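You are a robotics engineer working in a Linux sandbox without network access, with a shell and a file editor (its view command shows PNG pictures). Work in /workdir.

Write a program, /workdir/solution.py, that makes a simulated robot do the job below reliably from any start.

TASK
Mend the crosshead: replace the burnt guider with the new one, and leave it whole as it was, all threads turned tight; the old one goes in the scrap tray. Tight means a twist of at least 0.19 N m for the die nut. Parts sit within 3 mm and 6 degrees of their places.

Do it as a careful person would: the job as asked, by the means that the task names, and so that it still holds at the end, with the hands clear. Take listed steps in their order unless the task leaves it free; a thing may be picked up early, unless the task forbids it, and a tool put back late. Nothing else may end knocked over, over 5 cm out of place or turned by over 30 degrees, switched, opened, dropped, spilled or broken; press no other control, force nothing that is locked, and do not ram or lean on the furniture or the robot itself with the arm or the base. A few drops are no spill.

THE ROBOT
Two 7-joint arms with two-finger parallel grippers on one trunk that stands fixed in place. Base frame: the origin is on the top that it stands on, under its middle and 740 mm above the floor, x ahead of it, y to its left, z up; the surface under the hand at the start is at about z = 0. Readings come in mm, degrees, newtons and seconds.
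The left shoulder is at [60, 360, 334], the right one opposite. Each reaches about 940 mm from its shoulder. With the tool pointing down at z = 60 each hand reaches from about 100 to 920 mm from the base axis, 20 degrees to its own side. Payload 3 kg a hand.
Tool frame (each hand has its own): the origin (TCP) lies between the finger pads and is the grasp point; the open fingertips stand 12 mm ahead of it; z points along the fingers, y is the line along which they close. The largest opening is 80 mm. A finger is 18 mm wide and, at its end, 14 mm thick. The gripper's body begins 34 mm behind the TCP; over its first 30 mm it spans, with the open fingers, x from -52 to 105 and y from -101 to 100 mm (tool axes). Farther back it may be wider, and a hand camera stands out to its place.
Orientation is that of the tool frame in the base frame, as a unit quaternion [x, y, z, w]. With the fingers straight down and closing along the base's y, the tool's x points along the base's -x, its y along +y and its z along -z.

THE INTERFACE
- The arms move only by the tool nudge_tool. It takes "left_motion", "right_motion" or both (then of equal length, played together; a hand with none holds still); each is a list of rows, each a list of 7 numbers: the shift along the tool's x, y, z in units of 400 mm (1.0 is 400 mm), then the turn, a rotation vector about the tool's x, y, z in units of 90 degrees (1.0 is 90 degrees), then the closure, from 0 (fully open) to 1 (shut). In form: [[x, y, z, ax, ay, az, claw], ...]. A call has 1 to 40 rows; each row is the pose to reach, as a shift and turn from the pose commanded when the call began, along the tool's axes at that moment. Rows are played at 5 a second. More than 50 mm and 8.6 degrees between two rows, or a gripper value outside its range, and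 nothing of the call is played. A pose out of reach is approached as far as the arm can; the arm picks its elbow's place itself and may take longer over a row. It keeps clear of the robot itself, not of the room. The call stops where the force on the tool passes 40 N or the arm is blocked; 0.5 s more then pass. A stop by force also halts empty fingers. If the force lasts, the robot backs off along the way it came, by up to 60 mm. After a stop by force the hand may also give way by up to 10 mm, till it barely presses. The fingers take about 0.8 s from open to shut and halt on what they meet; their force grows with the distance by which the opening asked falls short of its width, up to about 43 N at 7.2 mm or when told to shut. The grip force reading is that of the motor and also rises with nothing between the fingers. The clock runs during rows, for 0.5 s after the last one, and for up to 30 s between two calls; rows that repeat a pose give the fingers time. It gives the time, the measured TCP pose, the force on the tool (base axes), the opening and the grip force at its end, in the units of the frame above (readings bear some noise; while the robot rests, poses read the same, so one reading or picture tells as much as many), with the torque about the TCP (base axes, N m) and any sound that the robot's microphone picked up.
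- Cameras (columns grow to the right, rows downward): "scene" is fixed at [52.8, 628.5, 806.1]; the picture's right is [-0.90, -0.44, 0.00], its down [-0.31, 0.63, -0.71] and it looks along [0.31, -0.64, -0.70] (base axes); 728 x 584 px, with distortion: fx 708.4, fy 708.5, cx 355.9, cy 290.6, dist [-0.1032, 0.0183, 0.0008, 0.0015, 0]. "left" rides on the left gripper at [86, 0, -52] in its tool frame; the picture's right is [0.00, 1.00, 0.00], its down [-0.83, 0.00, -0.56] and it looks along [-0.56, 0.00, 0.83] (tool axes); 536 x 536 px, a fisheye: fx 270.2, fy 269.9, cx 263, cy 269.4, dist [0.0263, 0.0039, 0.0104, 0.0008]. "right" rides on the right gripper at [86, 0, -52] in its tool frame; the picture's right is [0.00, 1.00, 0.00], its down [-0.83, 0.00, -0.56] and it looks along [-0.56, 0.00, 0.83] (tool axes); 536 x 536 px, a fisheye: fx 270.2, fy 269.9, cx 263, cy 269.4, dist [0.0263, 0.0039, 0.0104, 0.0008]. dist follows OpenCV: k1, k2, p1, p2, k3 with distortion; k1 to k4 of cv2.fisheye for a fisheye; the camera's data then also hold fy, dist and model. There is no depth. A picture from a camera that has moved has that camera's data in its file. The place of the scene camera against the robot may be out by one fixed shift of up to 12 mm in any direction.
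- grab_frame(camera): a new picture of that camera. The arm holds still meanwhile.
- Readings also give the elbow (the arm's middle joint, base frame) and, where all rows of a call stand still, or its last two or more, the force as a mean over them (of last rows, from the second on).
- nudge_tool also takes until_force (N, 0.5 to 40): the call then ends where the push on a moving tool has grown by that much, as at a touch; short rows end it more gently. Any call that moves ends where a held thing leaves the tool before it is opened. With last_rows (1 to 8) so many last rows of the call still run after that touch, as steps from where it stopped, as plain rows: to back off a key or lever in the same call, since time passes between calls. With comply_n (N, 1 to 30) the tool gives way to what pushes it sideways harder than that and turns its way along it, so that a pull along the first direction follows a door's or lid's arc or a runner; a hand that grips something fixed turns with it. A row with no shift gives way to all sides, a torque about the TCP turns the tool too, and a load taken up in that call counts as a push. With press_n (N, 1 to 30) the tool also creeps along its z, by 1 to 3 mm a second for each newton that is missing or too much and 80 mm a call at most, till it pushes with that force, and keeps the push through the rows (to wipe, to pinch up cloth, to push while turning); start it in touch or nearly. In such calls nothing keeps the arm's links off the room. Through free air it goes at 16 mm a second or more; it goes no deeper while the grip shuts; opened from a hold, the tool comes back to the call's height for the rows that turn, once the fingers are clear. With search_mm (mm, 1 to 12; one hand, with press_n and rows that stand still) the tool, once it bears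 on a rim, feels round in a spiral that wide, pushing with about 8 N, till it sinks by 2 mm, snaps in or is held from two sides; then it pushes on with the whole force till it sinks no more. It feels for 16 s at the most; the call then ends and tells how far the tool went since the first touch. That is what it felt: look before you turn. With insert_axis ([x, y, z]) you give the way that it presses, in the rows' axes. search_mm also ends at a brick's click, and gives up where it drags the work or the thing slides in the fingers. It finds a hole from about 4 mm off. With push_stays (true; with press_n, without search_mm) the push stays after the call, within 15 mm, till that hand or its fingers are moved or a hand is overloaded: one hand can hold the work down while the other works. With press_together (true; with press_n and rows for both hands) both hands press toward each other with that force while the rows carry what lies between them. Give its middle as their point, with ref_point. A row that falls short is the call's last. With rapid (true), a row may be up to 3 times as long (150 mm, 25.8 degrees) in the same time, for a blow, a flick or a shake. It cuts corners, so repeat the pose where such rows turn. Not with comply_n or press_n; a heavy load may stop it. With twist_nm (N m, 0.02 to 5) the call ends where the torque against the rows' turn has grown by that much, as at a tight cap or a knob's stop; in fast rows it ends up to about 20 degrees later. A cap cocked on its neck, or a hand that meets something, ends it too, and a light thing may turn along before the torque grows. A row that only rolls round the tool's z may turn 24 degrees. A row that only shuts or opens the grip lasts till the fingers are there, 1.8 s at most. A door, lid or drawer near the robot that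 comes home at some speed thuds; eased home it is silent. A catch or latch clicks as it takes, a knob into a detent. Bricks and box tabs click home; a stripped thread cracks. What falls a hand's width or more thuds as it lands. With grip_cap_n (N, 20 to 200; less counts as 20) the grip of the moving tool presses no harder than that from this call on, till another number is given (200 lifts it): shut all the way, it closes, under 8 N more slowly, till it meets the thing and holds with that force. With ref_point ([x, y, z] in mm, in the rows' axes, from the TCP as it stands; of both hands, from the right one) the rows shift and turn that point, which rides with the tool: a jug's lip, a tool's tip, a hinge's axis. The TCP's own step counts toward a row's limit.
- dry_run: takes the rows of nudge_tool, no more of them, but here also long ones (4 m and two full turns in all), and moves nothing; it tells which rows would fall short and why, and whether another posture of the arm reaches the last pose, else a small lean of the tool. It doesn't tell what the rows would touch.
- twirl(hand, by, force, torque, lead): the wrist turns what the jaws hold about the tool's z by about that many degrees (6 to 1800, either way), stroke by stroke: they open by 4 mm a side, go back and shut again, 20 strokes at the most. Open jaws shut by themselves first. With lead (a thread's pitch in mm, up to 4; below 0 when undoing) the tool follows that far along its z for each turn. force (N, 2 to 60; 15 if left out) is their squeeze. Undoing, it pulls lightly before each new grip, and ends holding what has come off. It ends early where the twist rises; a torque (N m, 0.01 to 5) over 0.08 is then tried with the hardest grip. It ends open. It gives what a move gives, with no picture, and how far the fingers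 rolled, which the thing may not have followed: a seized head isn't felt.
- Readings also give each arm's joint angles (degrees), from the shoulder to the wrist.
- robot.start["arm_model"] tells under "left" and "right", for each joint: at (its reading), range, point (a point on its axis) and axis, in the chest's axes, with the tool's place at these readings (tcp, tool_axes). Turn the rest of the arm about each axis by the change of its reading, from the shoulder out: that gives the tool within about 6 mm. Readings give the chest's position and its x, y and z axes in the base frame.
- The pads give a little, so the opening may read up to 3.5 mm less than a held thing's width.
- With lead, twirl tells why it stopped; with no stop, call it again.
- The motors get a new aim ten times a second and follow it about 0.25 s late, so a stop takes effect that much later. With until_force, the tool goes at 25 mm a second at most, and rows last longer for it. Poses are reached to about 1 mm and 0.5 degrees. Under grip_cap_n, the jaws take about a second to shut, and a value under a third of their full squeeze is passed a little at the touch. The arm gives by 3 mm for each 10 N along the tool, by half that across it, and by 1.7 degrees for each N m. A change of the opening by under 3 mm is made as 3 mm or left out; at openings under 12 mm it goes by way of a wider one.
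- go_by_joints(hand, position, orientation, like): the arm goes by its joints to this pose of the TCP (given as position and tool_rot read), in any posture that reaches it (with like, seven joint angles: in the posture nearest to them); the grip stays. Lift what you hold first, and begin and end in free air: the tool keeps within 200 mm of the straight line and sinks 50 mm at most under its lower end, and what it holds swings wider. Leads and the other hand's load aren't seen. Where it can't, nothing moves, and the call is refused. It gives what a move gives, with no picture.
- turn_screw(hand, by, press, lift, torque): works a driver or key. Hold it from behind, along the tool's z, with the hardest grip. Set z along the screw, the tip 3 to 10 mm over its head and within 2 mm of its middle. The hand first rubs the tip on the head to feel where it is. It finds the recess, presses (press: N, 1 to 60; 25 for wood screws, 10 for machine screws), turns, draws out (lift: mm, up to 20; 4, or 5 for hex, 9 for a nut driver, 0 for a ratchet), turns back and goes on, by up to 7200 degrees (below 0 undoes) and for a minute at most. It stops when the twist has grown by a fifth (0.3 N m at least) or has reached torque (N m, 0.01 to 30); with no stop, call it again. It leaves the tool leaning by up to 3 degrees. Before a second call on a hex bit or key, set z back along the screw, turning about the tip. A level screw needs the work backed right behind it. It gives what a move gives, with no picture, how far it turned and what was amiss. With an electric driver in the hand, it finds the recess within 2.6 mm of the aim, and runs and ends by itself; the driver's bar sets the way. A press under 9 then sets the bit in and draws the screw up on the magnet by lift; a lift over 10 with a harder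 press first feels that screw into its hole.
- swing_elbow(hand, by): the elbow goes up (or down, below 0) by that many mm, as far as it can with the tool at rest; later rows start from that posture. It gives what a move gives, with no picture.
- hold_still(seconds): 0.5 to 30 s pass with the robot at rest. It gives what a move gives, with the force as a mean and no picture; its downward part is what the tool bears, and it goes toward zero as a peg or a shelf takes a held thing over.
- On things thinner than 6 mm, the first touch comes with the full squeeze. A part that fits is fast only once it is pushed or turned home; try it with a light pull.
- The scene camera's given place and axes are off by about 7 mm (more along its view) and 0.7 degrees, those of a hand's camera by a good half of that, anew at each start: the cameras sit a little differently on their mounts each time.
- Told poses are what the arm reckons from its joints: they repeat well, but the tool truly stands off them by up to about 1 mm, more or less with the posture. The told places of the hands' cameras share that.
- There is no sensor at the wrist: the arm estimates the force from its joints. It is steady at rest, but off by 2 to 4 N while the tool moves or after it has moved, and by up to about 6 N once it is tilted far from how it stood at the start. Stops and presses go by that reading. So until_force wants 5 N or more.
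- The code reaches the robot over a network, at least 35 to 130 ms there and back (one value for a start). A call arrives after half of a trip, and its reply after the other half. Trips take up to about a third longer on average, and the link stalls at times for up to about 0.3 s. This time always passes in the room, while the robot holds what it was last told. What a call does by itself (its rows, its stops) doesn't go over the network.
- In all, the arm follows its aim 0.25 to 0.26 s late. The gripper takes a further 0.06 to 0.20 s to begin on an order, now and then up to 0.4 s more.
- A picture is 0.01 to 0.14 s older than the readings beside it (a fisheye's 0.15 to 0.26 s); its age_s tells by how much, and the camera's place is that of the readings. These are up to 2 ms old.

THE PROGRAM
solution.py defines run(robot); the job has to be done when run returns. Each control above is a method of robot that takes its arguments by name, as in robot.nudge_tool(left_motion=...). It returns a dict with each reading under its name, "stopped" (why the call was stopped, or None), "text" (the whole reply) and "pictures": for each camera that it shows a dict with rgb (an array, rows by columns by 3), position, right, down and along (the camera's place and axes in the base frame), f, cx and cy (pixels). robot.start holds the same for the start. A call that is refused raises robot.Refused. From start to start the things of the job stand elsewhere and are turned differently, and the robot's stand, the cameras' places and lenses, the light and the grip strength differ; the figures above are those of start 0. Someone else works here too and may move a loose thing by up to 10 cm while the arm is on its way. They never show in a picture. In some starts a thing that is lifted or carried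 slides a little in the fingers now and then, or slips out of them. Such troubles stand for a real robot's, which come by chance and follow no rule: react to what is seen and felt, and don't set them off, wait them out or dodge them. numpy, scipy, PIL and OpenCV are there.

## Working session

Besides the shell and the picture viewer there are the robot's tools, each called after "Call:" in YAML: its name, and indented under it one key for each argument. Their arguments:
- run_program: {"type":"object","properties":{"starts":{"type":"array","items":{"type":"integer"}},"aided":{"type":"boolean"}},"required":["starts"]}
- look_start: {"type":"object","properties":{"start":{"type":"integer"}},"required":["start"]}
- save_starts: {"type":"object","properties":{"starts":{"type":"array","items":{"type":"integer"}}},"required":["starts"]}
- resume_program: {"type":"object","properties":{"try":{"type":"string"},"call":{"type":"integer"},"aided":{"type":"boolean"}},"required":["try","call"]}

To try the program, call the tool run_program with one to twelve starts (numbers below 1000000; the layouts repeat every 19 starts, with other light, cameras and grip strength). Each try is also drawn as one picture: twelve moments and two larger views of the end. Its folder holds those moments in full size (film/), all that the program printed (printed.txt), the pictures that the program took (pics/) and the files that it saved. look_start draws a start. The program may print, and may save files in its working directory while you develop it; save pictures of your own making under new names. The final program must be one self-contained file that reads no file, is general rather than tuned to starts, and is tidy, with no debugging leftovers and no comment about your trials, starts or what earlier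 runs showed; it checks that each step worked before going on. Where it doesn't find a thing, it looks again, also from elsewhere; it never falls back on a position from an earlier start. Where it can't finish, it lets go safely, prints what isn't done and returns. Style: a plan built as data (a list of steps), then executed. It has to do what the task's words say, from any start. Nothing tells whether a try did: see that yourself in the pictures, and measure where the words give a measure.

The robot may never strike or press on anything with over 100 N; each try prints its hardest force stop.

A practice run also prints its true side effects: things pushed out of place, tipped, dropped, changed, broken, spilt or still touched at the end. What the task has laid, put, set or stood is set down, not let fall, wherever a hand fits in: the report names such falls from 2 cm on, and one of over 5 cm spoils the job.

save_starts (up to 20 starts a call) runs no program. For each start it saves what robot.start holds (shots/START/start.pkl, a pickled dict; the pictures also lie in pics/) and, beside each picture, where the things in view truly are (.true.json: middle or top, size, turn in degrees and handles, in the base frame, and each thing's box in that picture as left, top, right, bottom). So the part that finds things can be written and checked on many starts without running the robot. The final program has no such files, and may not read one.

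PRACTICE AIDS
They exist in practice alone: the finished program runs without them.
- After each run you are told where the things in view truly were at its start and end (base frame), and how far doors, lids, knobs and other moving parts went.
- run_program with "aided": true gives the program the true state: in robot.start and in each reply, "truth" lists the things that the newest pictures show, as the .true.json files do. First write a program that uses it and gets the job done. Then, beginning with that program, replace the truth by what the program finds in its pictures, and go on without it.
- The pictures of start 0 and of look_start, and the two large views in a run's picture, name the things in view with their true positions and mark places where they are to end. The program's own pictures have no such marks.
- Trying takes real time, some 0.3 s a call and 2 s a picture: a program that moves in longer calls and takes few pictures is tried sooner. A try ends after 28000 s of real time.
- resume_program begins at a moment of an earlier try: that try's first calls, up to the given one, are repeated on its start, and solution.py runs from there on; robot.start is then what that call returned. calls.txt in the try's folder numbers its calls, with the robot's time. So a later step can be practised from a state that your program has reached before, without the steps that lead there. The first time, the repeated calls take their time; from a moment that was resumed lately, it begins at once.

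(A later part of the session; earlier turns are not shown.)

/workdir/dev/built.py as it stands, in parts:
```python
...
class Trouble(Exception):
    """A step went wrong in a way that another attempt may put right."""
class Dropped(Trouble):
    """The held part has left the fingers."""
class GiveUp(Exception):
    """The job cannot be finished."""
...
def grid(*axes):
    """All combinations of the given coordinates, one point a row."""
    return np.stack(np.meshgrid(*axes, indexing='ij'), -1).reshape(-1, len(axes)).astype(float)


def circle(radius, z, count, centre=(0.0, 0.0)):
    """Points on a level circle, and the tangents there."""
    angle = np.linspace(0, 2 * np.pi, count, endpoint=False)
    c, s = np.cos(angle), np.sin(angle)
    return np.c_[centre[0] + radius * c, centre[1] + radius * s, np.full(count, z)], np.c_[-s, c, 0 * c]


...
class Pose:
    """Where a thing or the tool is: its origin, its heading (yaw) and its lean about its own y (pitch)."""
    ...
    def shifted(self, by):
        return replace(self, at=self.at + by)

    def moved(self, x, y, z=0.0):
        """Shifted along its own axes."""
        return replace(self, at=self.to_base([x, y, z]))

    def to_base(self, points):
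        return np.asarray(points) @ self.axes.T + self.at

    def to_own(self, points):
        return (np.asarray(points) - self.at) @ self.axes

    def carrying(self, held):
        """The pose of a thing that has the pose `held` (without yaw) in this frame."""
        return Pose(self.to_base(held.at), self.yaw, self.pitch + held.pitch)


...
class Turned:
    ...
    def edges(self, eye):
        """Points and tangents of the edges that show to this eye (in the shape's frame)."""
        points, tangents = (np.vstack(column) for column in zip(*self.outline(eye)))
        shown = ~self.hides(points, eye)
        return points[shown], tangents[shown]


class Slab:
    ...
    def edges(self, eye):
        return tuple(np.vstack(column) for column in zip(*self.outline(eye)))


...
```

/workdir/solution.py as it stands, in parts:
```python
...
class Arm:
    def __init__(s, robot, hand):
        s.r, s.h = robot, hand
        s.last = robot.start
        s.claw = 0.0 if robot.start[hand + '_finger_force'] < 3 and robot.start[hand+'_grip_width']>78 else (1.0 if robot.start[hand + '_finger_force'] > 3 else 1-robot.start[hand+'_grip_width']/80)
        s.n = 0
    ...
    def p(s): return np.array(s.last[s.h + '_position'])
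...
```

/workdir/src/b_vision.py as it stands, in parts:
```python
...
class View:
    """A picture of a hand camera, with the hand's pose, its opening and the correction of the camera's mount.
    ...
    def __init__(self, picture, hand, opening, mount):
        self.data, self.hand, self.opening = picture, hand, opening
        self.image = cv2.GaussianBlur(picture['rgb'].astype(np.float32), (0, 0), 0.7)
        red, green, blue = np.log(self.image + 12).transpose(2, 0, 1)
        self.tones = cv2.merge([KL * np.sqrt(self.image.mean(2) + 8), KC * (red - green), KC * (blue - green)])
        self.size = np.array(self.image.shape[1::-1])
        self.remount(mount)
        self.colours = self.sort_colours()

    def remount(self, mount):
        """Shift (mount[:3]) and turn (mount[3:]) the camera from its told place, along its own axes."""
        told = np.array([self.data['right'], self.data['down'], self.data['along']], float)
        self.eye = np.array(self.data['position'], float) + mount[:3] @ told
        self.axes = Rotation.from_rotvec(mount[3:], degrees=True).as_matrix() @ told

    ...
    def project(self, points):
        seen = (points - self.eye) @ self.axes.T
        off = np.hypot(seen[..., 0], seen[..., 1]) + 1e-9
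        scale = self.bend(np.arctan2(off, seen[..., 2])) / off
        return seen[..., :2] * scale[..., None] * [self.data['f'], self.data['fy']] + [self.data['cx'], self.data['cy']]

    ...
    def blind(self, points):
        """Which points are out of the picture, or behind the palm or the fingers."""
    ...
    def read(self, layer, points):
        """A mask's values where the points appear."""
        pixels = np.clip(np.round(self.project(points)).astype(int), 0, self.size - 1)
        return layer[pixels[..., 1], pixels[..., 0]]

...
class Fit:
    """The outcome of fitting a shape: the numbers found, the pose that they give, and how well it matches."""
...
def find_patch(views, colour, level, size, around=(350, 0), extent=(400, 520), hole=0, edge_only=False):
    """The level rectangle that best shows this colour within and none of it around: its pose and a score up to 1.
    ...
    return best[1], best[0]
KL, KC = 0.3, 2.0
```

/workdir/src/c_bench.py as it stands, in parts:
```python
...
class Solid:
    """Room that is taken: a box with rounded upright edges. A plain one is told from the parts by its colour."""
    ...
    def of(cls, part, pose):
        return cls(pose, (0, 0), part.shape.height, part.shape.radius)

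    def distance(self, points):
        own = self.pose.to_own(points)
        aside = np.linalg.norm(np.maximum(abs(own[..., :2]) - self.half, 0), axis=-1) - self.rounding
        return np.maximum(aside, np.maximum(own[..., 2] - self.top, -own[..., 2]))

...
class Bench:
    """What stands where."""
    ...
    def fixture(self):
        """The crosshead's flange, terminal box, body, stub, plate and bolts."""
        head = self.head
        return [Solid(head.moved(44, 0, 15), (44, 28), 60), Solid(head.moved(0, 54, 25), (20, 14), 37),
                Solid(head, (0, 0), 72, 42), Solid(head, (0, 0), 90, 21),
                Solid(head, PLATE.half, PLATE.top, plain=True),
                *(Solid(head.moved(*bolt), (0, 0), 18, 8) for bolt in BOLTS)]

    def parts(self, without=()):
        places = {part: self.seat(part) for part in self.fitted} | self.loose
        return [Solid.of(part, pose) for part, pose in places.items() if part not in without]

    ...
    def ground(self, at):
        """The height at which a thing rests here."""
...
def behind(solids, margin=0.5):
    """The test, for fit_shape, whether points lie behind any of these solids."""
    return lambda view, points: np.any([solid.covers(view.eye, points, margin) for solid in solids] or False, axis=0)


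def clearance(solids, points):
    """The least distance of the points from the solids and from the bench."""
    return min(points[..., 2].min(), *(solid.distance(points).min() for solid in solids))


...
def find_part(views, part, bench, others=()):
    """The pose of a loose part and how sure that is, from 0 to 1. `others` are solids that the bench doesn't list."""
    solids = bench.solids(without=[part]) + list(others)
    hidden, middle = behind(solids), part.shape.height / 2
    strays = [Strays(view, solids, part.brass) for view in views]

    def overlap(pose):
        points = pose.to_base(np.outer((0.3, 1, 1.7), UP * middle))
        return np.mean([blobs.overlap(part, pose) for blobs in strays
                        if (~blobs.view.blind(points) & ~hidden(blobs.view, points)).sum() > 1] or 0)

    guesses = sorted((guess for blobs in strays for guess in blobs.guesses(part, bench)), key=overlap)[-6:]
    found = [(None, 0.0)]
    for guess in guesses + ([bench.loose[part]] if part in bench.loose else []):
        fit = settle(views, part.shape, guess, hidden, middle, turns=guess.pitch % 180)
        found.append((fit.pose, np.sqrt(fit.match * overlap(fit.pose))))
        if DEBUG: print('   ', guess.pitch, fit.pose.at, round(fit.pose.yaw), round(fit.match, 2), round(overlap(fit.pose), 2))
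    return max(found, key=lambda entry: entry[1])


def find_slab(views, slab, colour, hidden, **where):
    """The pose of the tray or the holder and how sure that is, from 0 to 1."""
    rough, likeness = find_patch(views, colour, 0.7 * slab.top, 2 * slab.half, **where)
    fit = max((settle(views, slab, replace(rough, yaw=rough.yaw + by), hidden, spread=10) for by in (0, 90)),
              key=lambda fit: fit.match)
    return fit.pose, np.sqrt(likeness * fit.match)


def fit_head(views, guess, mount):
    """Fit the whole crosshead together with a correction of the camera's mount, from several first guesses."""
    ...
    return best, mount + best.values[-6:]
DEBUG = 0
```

```bash
cd /workdir && python - <<'EOF'
s = open('/workdir/src/b_vision.py').read()
s = s.replace("KL, KC = 0.3, 2.0\n", "").replace("KL * np.sqrt", "0.3 * np.sqrt").replace("KC * (", "2 * (")
open('/workdir/src/b_vision.py','w').write(s)
s = open('/workdir/src/c_bench.py').read()
s = s.replace("DEBUG = 0\n", "")
s = '\n'.join(l for l in s.split('\n') if 'if DEBUG' not in l)
open('/workdir/src/c_bench.py','w').write(s)
EOF
cat > src/d_hand.py <<'EOF'


# ------------------------------------------------------------------------------------------------ hand

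FLIP = np.diag([-1.0, 1.0, -1.0])
WIDE_OPEN = 80.0
HOUSING = np.vstack([grid(np.arange(-40, 53, 13), np.arange(-101, 102, 13.4), [34]),
                     grid(np.arange(-110, -40, 13), (-30, -15, 0, 15, 30), [38]),
                     grid((-115, -45, 0, 52), (-101, -50, 0, 50, 101), (65, 100)),
                     *(circle(90, z, 12)[0] for z in (150, 200, 250))])


def fingers(opening):
    """Points on the fingers, in the hand's frame."""
    points = grid((-9, 0, 9), (0, 0.5, 1), (-12, -4, 4, 14, 24, 34))
    points[:, 1] = opening / 2 + points[:, 1] * (19 + 0.35 * points[:, 2])
    return np.vstack([points, points * [1, -1, 1]])


def between(start, end, step, turn_step=8.0):
    """Evenly spaced poses after start, up to end."""
    yaw, pitch = end.yaw - start.yaw, end.pitch - start.pitch
    count = int(max(np.linalg.norm(end.at - start.at) / step, np.hypot(yaw, pitch) / turn_step)) + 1
    return [Pose(start.at + share * (end.at - start.at), start.yaw + share * yaw, start.pitch + share * pitch)
            for share in np.arange(1, count + 1) / count]


def at_height(pose, z):
    return pose.shifted(UP * (z - pose.at[2]))


class Hand:
    """One arm with its gripper and its camera."""

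    def __init__(self, robot, side):
        self.robot, self.side, self.reading = robot, side, robot.start
        self.shoulder = np.array([60.0, 360.0 if side == 'left' else -360.0])
        self.opening = WIDE_OPEN
        self.mount = np.zeros(6)
        self.part = self.held = None
        self.cracked = False

    def sensed(self, name):
        return np.array(self.reading[f'{self.side}_{name}'])

    def bearing(self, at):
        return np.degrees(np.arctan2(*(at[:2] - self.shoulder)[::-1]))

    def easy_yaw(self, at):
        """The heading that leaves the wrist in the middle of its range there."""
        return self.bearing(at) + 45

    @property
    def tool_axes(self):
        return Rotation.from_quat(self.sensed('tool_rot')).as_matrix()

    @property
    def pose(self):
        """The measured pose; its yaw counts on beyond a half turn, as the wrist does."""
        at, axes = self.sensed('position'), self.tool_axes @ FLIP
        yaw, pitch = np.degrees(np.arctan2([-axes[0, 1], -axes[2, 0]], [axes[1, 1], axes[2, 2]]))
        wrist = self.bearing(at) - self.sensed('joint angles')[6]
        return Pose(at, wrist + (yaw - wrist + 180) % 360 - 180, pitch)

    def body(self):
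        """Points on the hand and on what it holds, in the hand's frame."""
        points = [HOUSING, fingers(max(self.opening, self.sensed('grip_width')))]
        return np.vstack(points + ([self.held.to_base(self.part.shape.hull)] if self.part else []))

    def load(self):
        """The room that the held part takes."""
        return [Solid.of(self.part, self.pose.carrying(self.held))] if self.part else []

    def row(self, shift=(0, 0, 0), twist=(0, 0, 0)):
        return [float(value) for value in (*np.divide(shift, 400), *np.divide(twist, 90), 1 - self.opening / WIDE_OPEN)]

    def rows(self, poses):
        at, axes = self.sensed('position'), self.tool_axes
        rows, last = [], np.zeros(3)
        for pose in poses:
            twist = Rotation.from_matrix(axes.T @ pose.axes @ FLIP).as_rotvec(degrees=True)
            if np.linalg.norm(twist - last) > 180:
                twist *= 1 - 360 / np.linalg.norm(twist)
            rows.append(self.row((pose.at - at) @ axes, twist))
            last = twist
        return rows

    def play(self, rows, **options):
        """Play the rows and tell why they stopped, if they did."""
        self.reading = self.robot.nudge_tool(**{f'{self.side}_motion': rows}, **options)
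        self.cracked |= 'crack' in self.reading['text']
        if self.part and self.sensed('grip_width') < self.part.grip_width - 6:
            raise Dropped(f'the {self.part.name} has left the fingers')
        return self.reading['stopped']

    def move(self, *waypoints, step=40, **options):
        """Go along straight lines. With until_force, tell whether a touch ended the move."""
        poses = []
        for start, end in zip([self.pose, *waypoints], waypoints):
            poses += between(start, end, step) + [end]
        for first in range(0, len(poses), 40):
            stopped = self.play(self.rows(poses[first:first + 40]), **options)
            if stopped and 'until_force' in options:
                return True
            if stopped:
                raise Trouble(f'the arm was stopped: {stopped}')
        return False

    def align(self, pose):
        """Go to a pose nearby, exactly."""
        for _ in range(3):
            self.move(pose, step=20)
            if np.linalg.norm(self.pose.at - pose.at) < 0.6:
                return
        if np.linalg.norm(self.pose.at - pose.at) > 2:
            raise Trouble('the arm falls short of its aim')

    def roll(self, by, rise=0.0, turn_step=22, **options):
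        """Turn about the tool's own axis, anticlockwise as seen from above, and rise along it."""
        count = int(np.ceil(abs(by) / turn_step))
        return self.play([self.row(-UP * rise * share, -UP * by * share) for share in np.arange(1, count + 1) / count],
                         **options)

    def open_to(self, opening, **options):
        if opening:
            self.part = self.held = None
        self.opening = min(opening, WIDE_OPEN)
        self.play([self.row()], **options)
        for _ in range(3):
            before = self.sensed('grip_width')
            if abs(before - self.opening) < 2 or (not opening and self.sensed('finger_force') > 12):
                break
            self.play([self.row()])

    def shut_on(self, part, **options):
        self.open_to(0, **options)
        if abs(self.sensed('grip_width') - part.grip_width + 0.5) > 3.5:
            raise Trouble(f'the fingers have not closed on the {part.name}')

    def can_reach(self, *waypoints):
        poses = []
        for start, end in zip([self.pose, *waypoints], waypoints):
            poses += between(start, end, 1000, 60)
        try:
            return 'fall short' not in self.robot.dry_run(**{f'{self.side}_motion': self.rows(poses)})['text']
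        except self.robot.Refused:
            return False

    def look(self):
        picture = self.robot.grab_frame(camera=self.side)['pictures'][self.side]
        return View(picture, self.pose, float(self.sensed('grip_width')), self.mount)
EOF
cat > src/e_job.py <<'EOF'


# ------------------------------------------------------------------------------------------------- job

PARKED = Pose(np.array([300.0, 560.0, 400.0]))
LOOKOUTS = [Pose(np.array([x, y, 330.0]), yaw, 15.0) for x, y, yaw in
            ((340, -120, 0), (340, 170, 0), (230, 60, 90), (300, 330, 30), (480, -200, 60), (330, -330, 0))]
SAFE_LEVEL = 85         # nothing loose on the bench is as tall as this
SURE = 0.42             # the least score for a thing to count as found
STROKE, THREAD_PITCH, THREAD_TURNS = 220, 2.0, 4
TWIST_AIM = 0.36        # N m; well over the 0.19 asked for, as the reading is rough


@dataclass
class Grasp:
    """Where the hand goes for a part, how far it opens, and how it then holds the part."""
    hand: Pose
    opening: float
    held: Pose


def holding(held, at, yaw):
    """The hand's pose, with this heading, that puts a part held like this upright on that point."""
    hand = Pose(np.zeros(3), yaw, -held.pitch)
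    return hand.shifted(at - hand.to_base(held.at))


class Job:
    """The steps of the plan and what they share."""

    def __init__(self, robot):
        self.hand, self.other = Hand(robot, 'right'), Hand(robot, 'left')
        self.bench = Bench()
        self.overview = []

    # ---- getting about

    def travel(self, goal):
        """Go to a pose, passing over everything."""
        start, body, solids = self.hand.pose, self.hand.body(), self.bench.solids()
        for level in range(100, 420, 15):
            ends = [at_height(pose, max(pose.at[2], level)) for pose in (start, goal)]
            swept = np.vstack([pose.to_base(body) for pose in between(*ends, 25, 15) + ends[:1]])
            if swept[:, 2].min() > SAFE_LEVEL and clearance(solids, swept) > 12:
                break
        self.hand.move(*[end for end in ends if end.at[2] == level], goal)

    def hover(self, pose, level):
        """The pose raised till the hand and its load are all above the level."""
        return pose.shifted(UP * max(0, level - pose.to_base(self.hand.body())[:, 2].min()))

    def look_from(self, pose):
        self.travel(pose)
        return self.hand.look()

    def room(self, pose, opening, solids):
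        """How much clearance the hand has to spare there."""
        return min(clearance(solids, pose.to_base(fingers(opening))) - 0.5, clearance(solids, pose.to_base(HOUSING)) - 4)

    def effort(self, pose, opening, solids):
        """How awkward a pose of the hand is; infinite where there is no room for it."""
        strain = abs(pose.yaw - self.hand.easy_yaw(pose.at))
        room = self.room(pose, opening, solids) if strain < 150 else -1
        if room < 0:
            return np.inf
        housing_room = clearance(solids, pose.to_base(HOUSING))
        return (abs(pose.pitch) + 0.15 * strain + 0.05 * abs(pose.yaw - self.hand.pose.yaw)
                + 3 * (15 - min(room, 15)) + 1.5 * (25 - min(housing_room, 25)))

    def placings(self, part, held, at):
        """The hand's poses that put a held part upright on that point, the easiest first."""
        solids = self.bench.solids(without=[part])
        poses = [holding(held, at, yaw) for yaw in np.arange(-120, 285, 15)]
        rated = [(self.effort(pose, part.grip_width + 12, solids), pose) for pose in poses]
        return [entry for entry in sorted(rated, key=lambda entry: entry[0]) if entry[0] < np.inf]

    def placing(self, at):
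        """The easiest pose within reach that puts the part in the hand on that point."""
        for _, pose in self.placings(self.hand.part, self.hand.held, at)[:12]:
            if self.hand.can_reach(pose.shifted(UP * 90), pose):
                return pose
        return None

    # ---- finding things

    def survey(self):
        """Park the other arm and find the crosshead and the leaflet from above."""
        self.other.move(PARKED)
        self.overview = []
        for lookout in LOOKOUTS:
            self.hand.move(lookout)
            self.overview.append(self.hand.look())
            if len(self.overview) > 1:
                self.bench.head, score = find_patch(self.overview[-2:], 'blue', PLATE.top, 2 * PLATE.half, hole=48)
                if score > 0.35:
                    return self.find_leaflet()
        raise GiveUp('the crosshead is nowhere to be seen')

    def find_leaflet(self):
        edge, score = find_patch(self.overview, 'white', 0, (12, LEAFLET_WIDTH), edge_only=True)
        self.bench.leaflet = edge.moved(-6, 0) if score > 0.3 else None

    def calibrate(self):
        """Measure the crosshead and the camera's mount from three sides, then all that stands around."""
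        hand, bench = self.hand, self.bench
        views = [self.look_from(Pose(bench.head.at + UP * 205, hand.easy_yaw(bench.head.at) + STROKE / 2))]
        for _ in range(2):
            hand.roll(-STROKE / 2)
            hand.play([hand.row()])
            views.append(hand.look())
        views += self.overview
        fit, mount = fit_head(views, bench.head, hand.mount)
        bench.head = fit.pose
        if fit.match < 0.55:
            raise Trouble('the crosshead does not match its pictures')
        hand.mount = mount
        for view in views:
            view.remount(mount)

        def bare_beyond_plate(head):
            points = head.to_base(grid((68, 74, 80), (-8, 0, 8), [45]))
            return sum(view.read(view.colours['mat'] | view.colours['blue'], points).sum() for view in views)

        bench.head = min(bench.head, replace(bench.head, yaw=bench.head.yaw + 180), key=bare_beyond_plate)
        self.find_leaflet()
        self.find_containers(self.overview)
        self.note(NEW, views)

    def find_containers(self, views):
        hidden = behind(self.bench.fixture() + self.bench.parts() + self.hand.load())
        for name, slab, colour in (('tray', TRAY, 'red'), ('holder', HOLDER, 'white')):
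            pose, score = find_slab(views, slab, colour, hidden)
            if score > 0.55:
                setattr(self.bench, name, pose)

    def note(self, part, views):
        """Enter a loose part where the pictures show it, if they do."""
        pose, score = find_part(views, part, self.bench, self.hand.load())
        if score > SURE:
            self.bench.loose[part] = pose
        return score > SURE

    def search(self, part):
        """Look all over the bench for a part."""
        views = []
        for lookout in LOOKOUTS:
            views.append(self.look_from(lookout))
            if len(views) == 2:
                self.find_containers(views)
            if len(views) > 1 and self.note(part, views[-3:]):
                return
        raise GiveUp(f'the {part.name} is nowhere to be seen')

    def sight_head(self, view):
        """Where this picture shows the crosshead; that takes out what the arm is off by in this posture."""
        bench = self.bench
        hidden = behind(bench.fixture()[:2] + bench.parts() + self.hand.load())
        fit = fit_shape([view], BARE_HEAD, lambda values: bench.head.shifted([*values, 0]), (1, 1), hidden, (4, 3, 2, 1.5))
        return fit.pose if fit.match > 0.4 else bench.head

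    def sight_load(self, view):
        """Measure how the part sits in the fingers."""
        hand, held = self.hand, self.hand.held
        grip = hand.part.grip_at

        def place(values):
            turned = replace(held, pitch=held.pitch + values[3])
            return turned.shifted(values[:3] + grip * (held.axis - turned.axis))

        fit = fit_shape([view], hand.part.shape, lambda values: view.hand.carrying(place(values)), (2, 0.4, 3, 3),
                        reaches=(10, 7, 5, 3, 2, 1.5))
        if fit.match < 0.3:
            raise Trouble(f'the {hand.part.name} does not sit in the fingers as it should')
        hand.held = place(fit.values)

    def height_on_head(self, part, view):
        """How far above its place the picture shows a part on the crosshead; None if it isn't there."""
        seat = at_height(self.sight_head(view), self.bench.seat(part).at[2])
        hidden = behind(self.bench.fixture()[2:4], -1)
        fits = [fit_shape([view], part.shape, seat.shifted, (0.3, 0.3, 8), hidden, (4, 3, 2, 1.5), start=UP * rise)
                for rise in (0, 4, 8)]
        best = max(fits, key=lambda fit: fit.match)
        return best.values[2] if best.match > 0.4 else None

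    # ---- handling

    def grasps(self, part, pose):
        """The ways of gripping a part that leave room for the hand, there and over the crosshead; the easiest first."""
        solids, rated = self.bench.solids(without=[part]), []
        lying = pose.pitch % 180
        yaws = pose.yaw % 180 + np.arange(-360, 361, 180) if lying else np.arange(-120, 285, 15)
        floor = self.bench.ground(pose.at) + 1.5
        for pitch in (-45, -35, -25, 25, 35, 45) if lying else (0, 15, 25, -15):
            for yaw in yaws:
                hand = Pose(pose.to_base(UP * (part.grip_at + (2 if lying else 0))), yaw, pitch)
                hand = hand.shifted(UP * max(0, floor - hand.to_base(fingers(0))[:, 2].min()))
                held = Pose(hand.to_own(pose.at), 0, pose.pitch * round(np.cos(np.radians(yaw - pose.yaw))) - pitch)
                if abs(held.pitch) > 70 or held.to_base(part.shape.hull)[:, 2].max() > 33:
                    continue
                for spare, cost in ((28, 0), (14, 15), (7, 40)):
                    opening = min(part.grip_width + spare, WIDE_OPEN)
                    rated.append((cost + abs(held.pitch) + self.effort(hand, opening, solids), Grasp(hand, opening, held)))
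        return [grasp for cost, grasp in sorted(rated, key=lambda entry: entry[0]) if cost < np.inf]

    def choose_grasp(self, part, pose):
        tried = set()
        for grasp in self.grasps(part, pose):
            if (grasp.hand.yaw, grasp.hand.pitch) not in tried and len(tried) < 60:
                tried.add((grasp.hand.yaw, grasp.hand.pitch))
                if self.hand.can_reach(grasp.hand.shifted(UP * 90), grasp.hand):
                    return grasp
        raise GiveUp(f'the {part.name} cannot be gripped where it is')

    def come_over_loose(self, part):
        """Hover over a loose part till a picture from there confirms its place; gives the grasp."""
        for _ in range(5):
            if part not in self.bench.loose:
                self.search(part)
            expected = self.bench.loose[part]
            grasp = self.choose_grasp(part, expected)
            self.hand.opening = grasp.opening
            if not self.note(part, [self.look_from(self.hover(grasp.hand, SAFE_LEVEL + 1))]):
                del self.bench.loose[part]
                continue
            seen = self.bench.loose[part]
            if np.linalg.norm(seen.at - expected.at) < 6 and seen.axis @ expected.axis > 0.98:
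                yaw = grasp.hand.yaw + ((seen.yaw - expected.yaw + 180) % 360 - 180 if seen.pitch % 180 else 0)
                hand = Pose(np.zeros(3), yaw, grasp.hand.pitch)
                return replace(grasp, hand=hand.shifted(seen.at - hand.to_base(grasp.held.at)))
        raise Trouble(f'the {part.name} is not where it seemed to be')

    def come_over_fitted(self, part):
        seat = self.bench.seat(part)
        grasp = self.choose_grasp(part, seat)
        self.hand.opening = grasp.opening
        view = self.look_from(self.hover(grasp.hand, seat.at[2] + part.shape.height + 20))
        return replace(grasp, hand=grasp.hand.shifted(self.sight_head(view).at - self.bench.head.at))

    def lower_onto(self, part, pose):
        """Go straight down to a pose with the fingers open round a part."""
        self.hand.align(at_height(pose, self.hand.pose.at[2]))
        if self.hand.move(pose, until_force=8):
            raise Trouble(f'the hand met something on its way down to the {part.name}')

    def take(self, part):
        """Grip a part, on the crosshead or loose, and lift it clear."""
        hand, bench = self.hand, self.bench
        if hand.part is part:
            return
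        fitted = part in bench.fitted
        grasp = self.come_over_fitted(part) if fitted else self.come_over_loose(part)
        self.lower_onto(part, grasp.hand)
        hand.shut_on(part, grip_cap_n=200)
        hand.part, hand.held = part, grasp.held
        if fitted:
            bench.fitted.remove(part)
            hand.move(hand.pose.shifted(UP * 15), self.hover(hand.pose, self.stack_top() + 15), step=15)
        else:
            del bench.loose[part]
            hand.move(self.hover(hand.pose, SAFE_LEVEL + 1), step=25)

    def stack_top(self):
        return max(solid.pose.at[2] + solid.top for solid in self.bench.fixture() + [
            Solid.of(part, self.bench.seat(part)) for part in self.bench.fitted])

    def let_go(self, level):
        """Open the fingers and rise till they are above the level."""
        self.hand.open_to(self.hand.part.grip_width + 14)
        self.hand.move(self.hover(self.hand.pose, level), step=25)

    def put_down(self, pose):
        """From above this pose of the hand, lower the held part till it stands, and let go of it."""
        hand, part = self.hand, self.hand.part
        hand.move(pose.shifted(UP * 25), step=25)
        hand.move(pose.shifted(-UP * 3), until_force=6)
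        self.bench.loose[part] = replace(at_height(hand.pose.carrying(hand.held), self.bench.ground(pose.at)), pitch=0)
        self.let_go(SAFE_LEVEL + 1)

    def free_spots(self):
        """Places on the bare mat where a part is in nobody's way, the handiest first."""
        bench = self.bench
        spots = grid(np.arange(140, 560, 20), np.arange(-340, 340, 20), [0])
        room = np.min([solid.distance(spots + UP * 3) for solid in bench.solids()], axis=0)
        visited = [pose.at for pose in (bench.head, bench.tray, *bench.loose.values()) if pose]
        apart = np.min([np.linalg.norm(spots - at, axis=1) for at in visited], axis=0)
        reach = np.linalg.norm(spots[:, :2] - self.hand.shoulder, axis=1)
        cost = (np.linalg.norm(spots - bench.head.at, axis=1) + 8 * np.maximum(150 - apart, 0)
                + 8 * np.maximum(85 - room, 0) + 4 * np.maximum(abs(reach - 490) - 170, 0))
        return [spots[i] for i in np.argsort(cost) if room[i] > 55]

    def is_bare(self, view, at):
        """Whether the picture shows nothing but mat around this point."""
        points = np.vstack([circle(radius, 0, radius, at)[0] for radius in (10, 20, 30, 40, 50)])
        points = points[~view.blind(points) & ~behind(self.bench.solids() + self.hand.load(), 5)(view, points)]
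        return len(points) < 10 or view.read(view.colours['mat'], points).mean() > 0.9

    # ---- steps

    def grip_nut(self, yaw, **options):
        """Take hold of the nut on the crosshead from straight above."""
        seat = self.bench.seat(NUT)
        pose = Pose(seat.to_base(UP * NUT.grip_at), yaw)
        self.hand.opening = NUT.grip_width + 20
        view = self.look_from(pose.shifted(UP * 60))
        self.lower_onto(NUT, pose.shifted(self.sight_head(view).at - self.bench.head.at))
        self.hand.shut_on(NUT, **options)

    def regrip_nut(self, by):
        self.hand.open_to(NUT.grip_width + 10)
        self.hand.roll(by)
        self.hand.shut_on(NUT)

    def unscrew(self):
        """Turn the nut back till a light pull lifts it, and leave it resting on its thread."""
        hand = self.hand
        self.grip_nut(hand.easy_yaw(self.bench.head.at) - STROKE / 2, grip_cap_n=200)
        for stroke in range(1, 16):
            if hand.roll(STROKE, THREAD_PITCH * STROKE / 360):
                raise Trouble('the nut jams')
            if stroke * STROKE > 360 * THREAD_TURNS:
                rest = hand.pose
                held_back = hand.move(rest.shifted(UP * 6), until_force=12)
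                hand.move(rest)
                if not held_back:
                    self.bench.nut_tight = False
                    hand.open_to(WIDE_OPEN)
                    return hand.move(hand.pose.shifted(UP * 60))
            self.regrip_nut(-STROKE)
        raise GiveUp('the die nut does not come off its thread')

    def set_aside(self, part):
        """Take a part off the crosshead and stand it on the bench."""
        if part in self.bench.loose:
            return
        self.take(part)
        shunned = []
        for spot in self.free_spots():
            if all(np.linalg.norm(spot - other) > 60 for other in shunned):
                shunned.append(spot)
                pose = self.placing(spot)
                if pose:
                    view = self.look_from(self.hover(pose, SAFE_LEVEL + 1))
                    self.sight_load(view)
                    if self.is_bare(view, spot):
                        return self.put_down(holding(self.hand.held, spot, pose.yaw))
                    self.find_containers([view])
        raise GiveUp(f'there is no place for the {part.name}')

    def in_tray(self, part):
        bench = self.bench
        return part in bench.loose and bench.ground(bench.loose[part].moved(0, 0, part.shape.height / 2).at) == TRAY_FLOOR

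    def scrap(self, part):
        """Put a part in the scrap tray."""
        hand, bench = self.hand, self.bench
        if self.in_tray(part):
            return
        self.take(part)
        for _ in range(4):
            if not bench.tray:
                self.find_containers([self.look_from(lookout) for lookout in LOOKOUTS[:3]])
                continue
            expected = bench.tray
            spots = expected.to_base(grid((0, -20, 20), (0, -15, 15), [TRAY_FLOOR]))
            pose = next(filter(None, map(self.placing, spots)), None)
            if not pose:
                raise GiveUp('the scrap tray is out of reach')
            view = self.look_from(self.hover(pose, SAFE_LEVEL + 30))
            self.sight_load(view)
            tray, score = find_slab([view], TRAY, 'red', behind(hand.load()), around=expected.at, extent=(200, 200))
            bench.tray = tray if score > 0.5 else None
            if bench.tray and np.linalg.norm(tray.at - expected.at) < 8:
                self.put_down(pose.shifted(tray.at - expected.at))
                self.note(part, [hand.look()])
                return
        raise Trouble('the scrap tray is not where it seemed to be')

    def fit(self, part):
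        """Put a part in its place on the crosshead."""
        hand, bench = self.hand, self.bench
        if part in bench.fitted:
            return
        self.take(part)
        pose = self.placing(bench.seat(part).at)
        if not pose:
            raise GiveUp(f'the {part.name} cannot be brought to its seat as it is held')
        above = self.stack_top() + 14 - part.seat
        view = self.look_from(pose.shifted(UP * above))
        self.sight_load(view)
        pose = holding(hand.held, at_height(self.sight_head(view), part.seat).at, pose.yaw)
        hand.align(pose.shifted(UP * (above - 6)))
        hand.move(pose.shifted(-UP * 2), until_force=7)
        if hand.pose.at[2] > pose.at[2] + 2:
            hand.play([hand.row()] * 2, press_n=10, search_mm=3, insert_axis=list(-UP @ hand.tool_axes))
        if hand.pose.at[2] > pose.at[2] + 2:
            hand.move(at_height(hand.pose, pose.at[2] + above), step=15)
            raise Trouble(f'the {part.name} does not go down on its seat')
        bench.fitted.append(part)
        self.let_go(self.stack_top() + 15)
        rise = self.height_on_head(part, hand.look())
        if rise is None or abs(rise) > 2.2:
            raise GiveUp(f'the {part.name} does not sit in its place')

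    def tighten(self):
        """Run the nut down its thread and turn it tight."""
        hand = self.hand
        start = hand.easy_yaw(self.bench.head.at) + STROKE / 2
        self.grip_nut(start, grip_cap_n=26)
        for stroke in range(1, 14):
            slack = hand.sensed('moment')[2]
            near_end = stroke * STROKE > 360 * THREAD_TURNS - 60
            if hand.roll(-STROKE, -THREAD_PITCH * STROKE / 360, 8 if near_end else 22, twist_nm=0.3 if near_end else 0.35):
                for _ in range(8):
                    hand.roll(-1.5, turn_step=0.75)
                    if hand.sensed('moment')[2] - slack > TWIST_AIM:
                        self.bench.nut_tight = True
                        hand.open_to(NUT.grip_width + 20)
                        hand.move(hand.pose.shifted(UP * 65))
                        rise = self.height_on_head(NUT, hand.look())
                        if rise is None or abs(rise) > 2.5 or hand.cracked:
                            raise GiveUp('the die nut is not tight in its place')
                        return
            self.regrip_nut(start - hand.pose.yaw)
        raise GiveUp('the die nut does not get tight')

    def withdraw(self):
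        """Lift the hand well clear."""
        self.hand.move(at_height(self.hand.pose, 330))

    # ---- mishaps

    def recover(self, trouble):
        """Get clear after a mishap, and find what has been dropped."""
        hand, part = self.hand, self.hand.part
        if part and not isinstance(trouble, Dropped):
            return
        hand.open_to(max(hand.sensed('grip_width') + 14, 40))
        hand.move(at_height(hand.pose, max(hand.pose.at[2], 220)), step=25)
        if part:
            view = self.look_from(Pose(self.bench.head.at + UP * 205, hand.easy_yaw(self.bench.head.at)))
            rise = self.height_on_head(part, view)
            if rise is not None and abs(rise) < 2.2:
                self.bench.fitted.append(part)
            else:
                self.search(part)


PLAN = [
    ('find the crosshead', Job.survey),
    ('measure the crosshead', Job.calibrate),
    ('unscrew the die nut', Job.unscrew),
    ('take off the die nut', Job.set_aside, NUT),
    ('take off the carrier with the die and the ring', Job.set_aside, PACK),
    ('put the burnt guider in the scrap tray', Job.scrap, BURNT),
    ('fit the new guider', Job.fit, NEW),
    ('fit the carrier with the die and the ring', Job.fit, PACK),
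    ('put on the die nut', Job.fit, NUT),
    ('tighten the die nut', Job.tighten),
    ('withdraw', Job.withdraw),
]


def carry_out(job, step, arguments):
    trouble = None
    for _ in range(6):
        try:
            if trouble:
                job.recover(trouble)
            return step(job, *arguments)
        except Trouble as caught:
            print(f'Trying again: {caught}.')
            trouble = caught
    raise GiveUp(str(trouble))


def run(robot):
    job = Job(robot)
    for number, (_, step, *arguments) in enumerate(PLAN):
        try:
            carry_out(job, step, arguments)
        except GiveUp as reason:
            print(f'Stopped: {reason}. Not done: {"; ".join(entry[0] for entry in PLAN[number:])}.')
            return
    print('The crosshead is mended.')
EOF
cat > dev/debug.py <<'EOF'


# ======== development wrapper (not part of the final program)
import pickle as _pk, time as _tm, sys as _sys, traceback as _tb, copy as _cp
np.set_printoptions(suppress=True, precision=1, linewidth=220)
_LOG = open('log.txt', 'w'); _S = {'n': 0, 'truth': {}, 'job': None, 'calls': 0}
def log(*a): print(*a, file=_LOG, flush=True)
def _tr(rep):
    for t in rep.get('truth', []) or []:
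        o = _S['truth'].get(t['name']); _S['truth'][t['name']] = t
        if 'centre' in t and (not o or np.abs(np.subtract(o['centre'], t['centre'])).max() > 1 or abs(o['tilt'] - t['tilt']) > 1):
            _S.setdefault('ch', []).append(f"{t['name']} {[int(v) for v in t['centre']]} y{t['yaw']:.0f} t{t['tilt']}")
    if _S.get('ch'): log('      T', '; '.join(_S['ch'])); _S['ch'] = []
class _Spy:
    def __init__(s, r): s.r, s.start, s.Refused = r, r.start, r.Refused; _tr(r.start)
    def __getattr__(s, name):
        def call(**kw):
            rep = getattr(s.r, name)(**kw); _S['calls'] += 1
            if name == 'grab_frame': _S['n'] += 1; log(f"  #{_S['calls']} picture {_S['n']}")
            elif name == 'dry_run':
                if 'fall short' in rep['text']: log(f"  #{_S['calls']} dry:", rep['text'][:90].replace('\n', ' '))
            else:
                h = 'left' if 'left_motion' in kw or kw.get('hand') == 'left' else 'right'
                M = Rotation.from_quat(rep[h + '_tool_rot']).as_matrix() @ FLIP
                opt = {k: v for k, v in kw.items() if 'motion' not in k and k != 'insert_axis'}
                extra = [x for x in rep['text'].split('\n') if not x.startswith(('t:', 'left_', 'right_', 'chest', 'stop')) and 'joints allow' not in x]
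                log(f"  #{_S['calls']} {h[0]} t{rep['t']} n{len(kw.get(h + '_motion', []))} {opt or ''} p{rep[h + '_position']} y{np.degrees(np.arctan2(-M[0,1], M[1,1])):.0f} p{np.degrees(np.arctan2(-M[2,0], M[2,2])):.1f} F{rep[h + '_contact_force']} Mz{rep[h + '_moment'][2]} w{rep[h + '_grip_width']} f{rep[h + '_finger_force']} q7 {rep[h + '_joint angles'][6]}", (rep['stopped'] or '')[:130], extra or '')
            _tr(rep)
            return rep
        return call
def _fmt(v):
    if isinstance(v, Pose): return f'P({v.at} y{v.yaw:.0f} p{v.pitch:.1f})'
    if isinstance(v, Part): return v.name
    if isinstance(v, Fit): return f'Fit({v.values} m{v.match:.2f})'
    if isinstance(v, Grasp): return f'G({_fmt(v.hand)} o{v.opening} held {_fmt(v.held)})'
    if isinstance(v, tuple): return ' '.join(map(_fmt, v))
    if isinstance(v, (float, np.floating)): return f'{v:.2f}'
    return str(v) if isinstance(v, (np.ndarray, str, int, bool, np.bool_, Exception)) or v is None else ''
def _wrap(owner, name, pre=False):
    f = owner[name] if isinstance(owner, dict) else getattr(owner, name)
    def g(*a, **k):
        if pre: log('>>', name, _fmt(a))
        _S.setdefault('stack', []).append(name)
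        try: r = f(*a, **k)
        finally: _S['stack'].pop()
        if not pre: log('   ', name, _fmt(a), '->', _fmt(r))
        return r
    owner.__setitem__(name, g) if isinstance(owner, dict) else setattr(owner, name, g)
_fs = fit_shape
def fit_shape(views, shape, *a, **k):
    r = _fs(views, shape, *a, **k)
    top = (_S.get('stack') or [''])[-1]
    if top in ('sight_head', 'sight_load', 'height_on_head'):
        log('       fit', top, _fmt(r))
        v = views[0]; key = (_S['n'])
        if _S.get('key') != key: _S['key'] = key; _S['im'] = cv2.resize(v.data['rgb'][:, :, ::-1], None, fx=2, fy=2, interpolation=cv2.INTER_CUBIC); _S['best'] = None
        if top != 'height_on_head' or _S['best'] is None:
            P = r.pose.to_base(shape.edges(r.pose.to_own(v.eye))[0]); P = P[~v.blind(P)]
            for u in v.project(P): cv2.circle(_S['im'], tuple(np.round(((u + .5) * 2 - .5) * 4).astype(int)), 3, (0, 255, 255) if top == 'sight_head' else (255, 0, 255), -1, cv2.LINE_AA, 2)
            if top == 'height_on_head': _S['best'] = 1
            cv2.imwrite(f'fit{key:02d}.jpg', _S['im'])
    return r
for _n in ('find_part', 'find_slab', 'fit_head'): _wrap(globals(), _n)
for _n in ('sight_head', 'sight_load', 'height_on_head', 'choose_grasp', 'placing', 'is_bare'):
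    if hasattr(Job, _n): _wrap(Job, _n)
for _n in ('recover', 'search', 'take'):
    if hasattr(Job, _n): _wrap(Job, _n, True)
_look = Hand.look
def _look2(self):
    v = _look(self); j = _S['job']
    _pk.dump(dict(pic=v.data, hand=(v.hand.at, v.hand.yaw, v.hand.pitch), opening=v.opening, mount=self.mount, state=_state(j), truth=_S['truth']), open(f"view{_S['n']:02d}.pkl", 'wb'))
    return v
Hand.look = _look2
def _P(p): return p and (p.at, p.yaw, p.pitch)
def _state(j):
    b = j.bench
    return dict(head=_P(b.head), tray=_P(b.tray), holder=_P(b.holder), leaflet=_P(b.leaflet), fitted=[p.name for p in b.fitted], loose={p.name: _P(q) for p, q in b.loose.items()},
                tight=b.nut_tight, part=j.hand.part and j.hand.part.name, held=_P(j.hand.held), mount=j.hand.mount, opening=j.hand.opening)
def _restore(j, s):
    U = lambda p: p and Pose(*p); N = {p.name: p for p in (NUT, RING, DIE, CARRIER, PACK, BURNT, NEW)}; b = j.bench
    b.head, b.tray, b.holder, b.leaflet = (U(s[k]) for k in ('head', 'tray', 'holder', 'leaflet'))
    b.fitted = [N[n] for n in s['fitted']]; b.loose = {N[n]: U(p) for n, p in s['loose'].items()}; b.nut_tight = s['tight']
    j.hand.part, j.hand.held, j.hand.mount, j.hand.opening = N.get(s['part']), U(s['held']), s['mount'], s['opening']
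_co = carry_out
def carry_out(job, step, arguments):
    _S['job'] = job
    if RESUME and not _S.get('resumed'): _S['resumed'] = 1; _restore(job, _pk.loads(RESUME[1]))
    k = [i for i, e in enumerate(_FULL) if e[1] is step and list(e[2:]) == list(arguments)][0]
    log(f"==== step {k} {_FULL[k][0]} (after call {_S['calls']}, t {job.hand.reading['t']})")
    _pk.dump(_state(job), open(f'state{k}.pkl', 'wb'))
    return _co(job, step, arguments)
_FULL = list(PLAN)
_print = print
def print(*a, **k):
    _print(*a, **k)
    if 'file' not in k: _print('!!', *a, file=_LOG, flush=True)
_run = run
def run(robot):
    if RESUME: PLAN[:] = PLAN[RESUME[0]:]
    if UNTIL: PLAN[:] = [e for e in PLAN if _FULL.index(e) < UNTIL]
    try: _run(_Spy(robot))
    except Exception: print(_tb.format_exc()[-900:])
    print('cpu', round(_tm.process_time()), 'calls', _S['calls'], 'pics', _S['n'])
EOF
cat > dev/build.py <<'EOF'
# usage: build.py [final | until=N | resume=run_dir:step]
import sys, glob
src = ''.join(open(f).read() for f in sorted(glob.glob('/workdir/src/*.py')))
args = dict((a.split('=') + [1])[:2] for a in sys.argv[1:])
if 'final' not in args:
    res = None
    if 'resume' in args:
        d, k = args['resume'].split(':'); res = (int(k), open(f'/workdir/runs/{d}/state{k}.pkl', 'rb').read())
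        print([l for l in open(f'/workdir/runs/{d}/log.txt') if l.startswith(f'==== step {k} ')])
    src += open('/workdir/dev/debug.py').read() + f"RESUME = {res!r}\nUNTIL = {int(args.get('until', 0))}\n"
compile(src, 'solution.py', 'exec')
open('/workdir/solution.py', 'w').write(src)
EOF
python dev/build.py
```

```text
(no output)
```

Call:
run_program:
  starts: [40]
  aided: true

```text
start 40: the program ran to its end; ended at 303 s after 179 calls; force stops 0; side effects: none; picture: runs/012_start40/film.png
truly, at the start (base frame, mm): new guider middle [260.0, 37.0, 25.0], turned -115.0 degrees; crosshead die middle [255.0, 150.0, 130.0], turned -90.0 degrees; pressure ring middle [255.0, 150.0, 139.0], turned -90.0 degrees; die nut middle [255.0, 150.0, 115.0], turned -90.0 degrees; scrap top [328.0, -117.0, 4.0], turned -88.0 degrees; leaflet middle [535.0, 230.0, 133.0], turned -97.0 degrees; scrap tray middle [328.0, -117.0, 18.0], turned -88.0 degrees
truly, at the end (base frame, mm): new guider middle [255.0, 150.0, 99.0], turned -101.0 degrees; crosshead die middle [255.0, 150.0, 130.0], turned -75.0 degrees; pressure ring middle [255.0, 149.0, 139.0], turned -75.0 degrees; die nut middle [255.0, 150.0, 115.0], turned 2.0 degrees; burnt guider middle [325.0, -117.0, 29.0], turned -61.0 degrees; scrap top [328.0, -117.0, 4.0], turned -88.0 degrees; leaflet middle [535.0, 230.0, 133.0], turned -97.0 degrees; scrap tray middle [328.0, -117.0, 18.0], turned -88.0 degrees
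The crosshead is mended.
cpu 15 calls 179 pics 24
```

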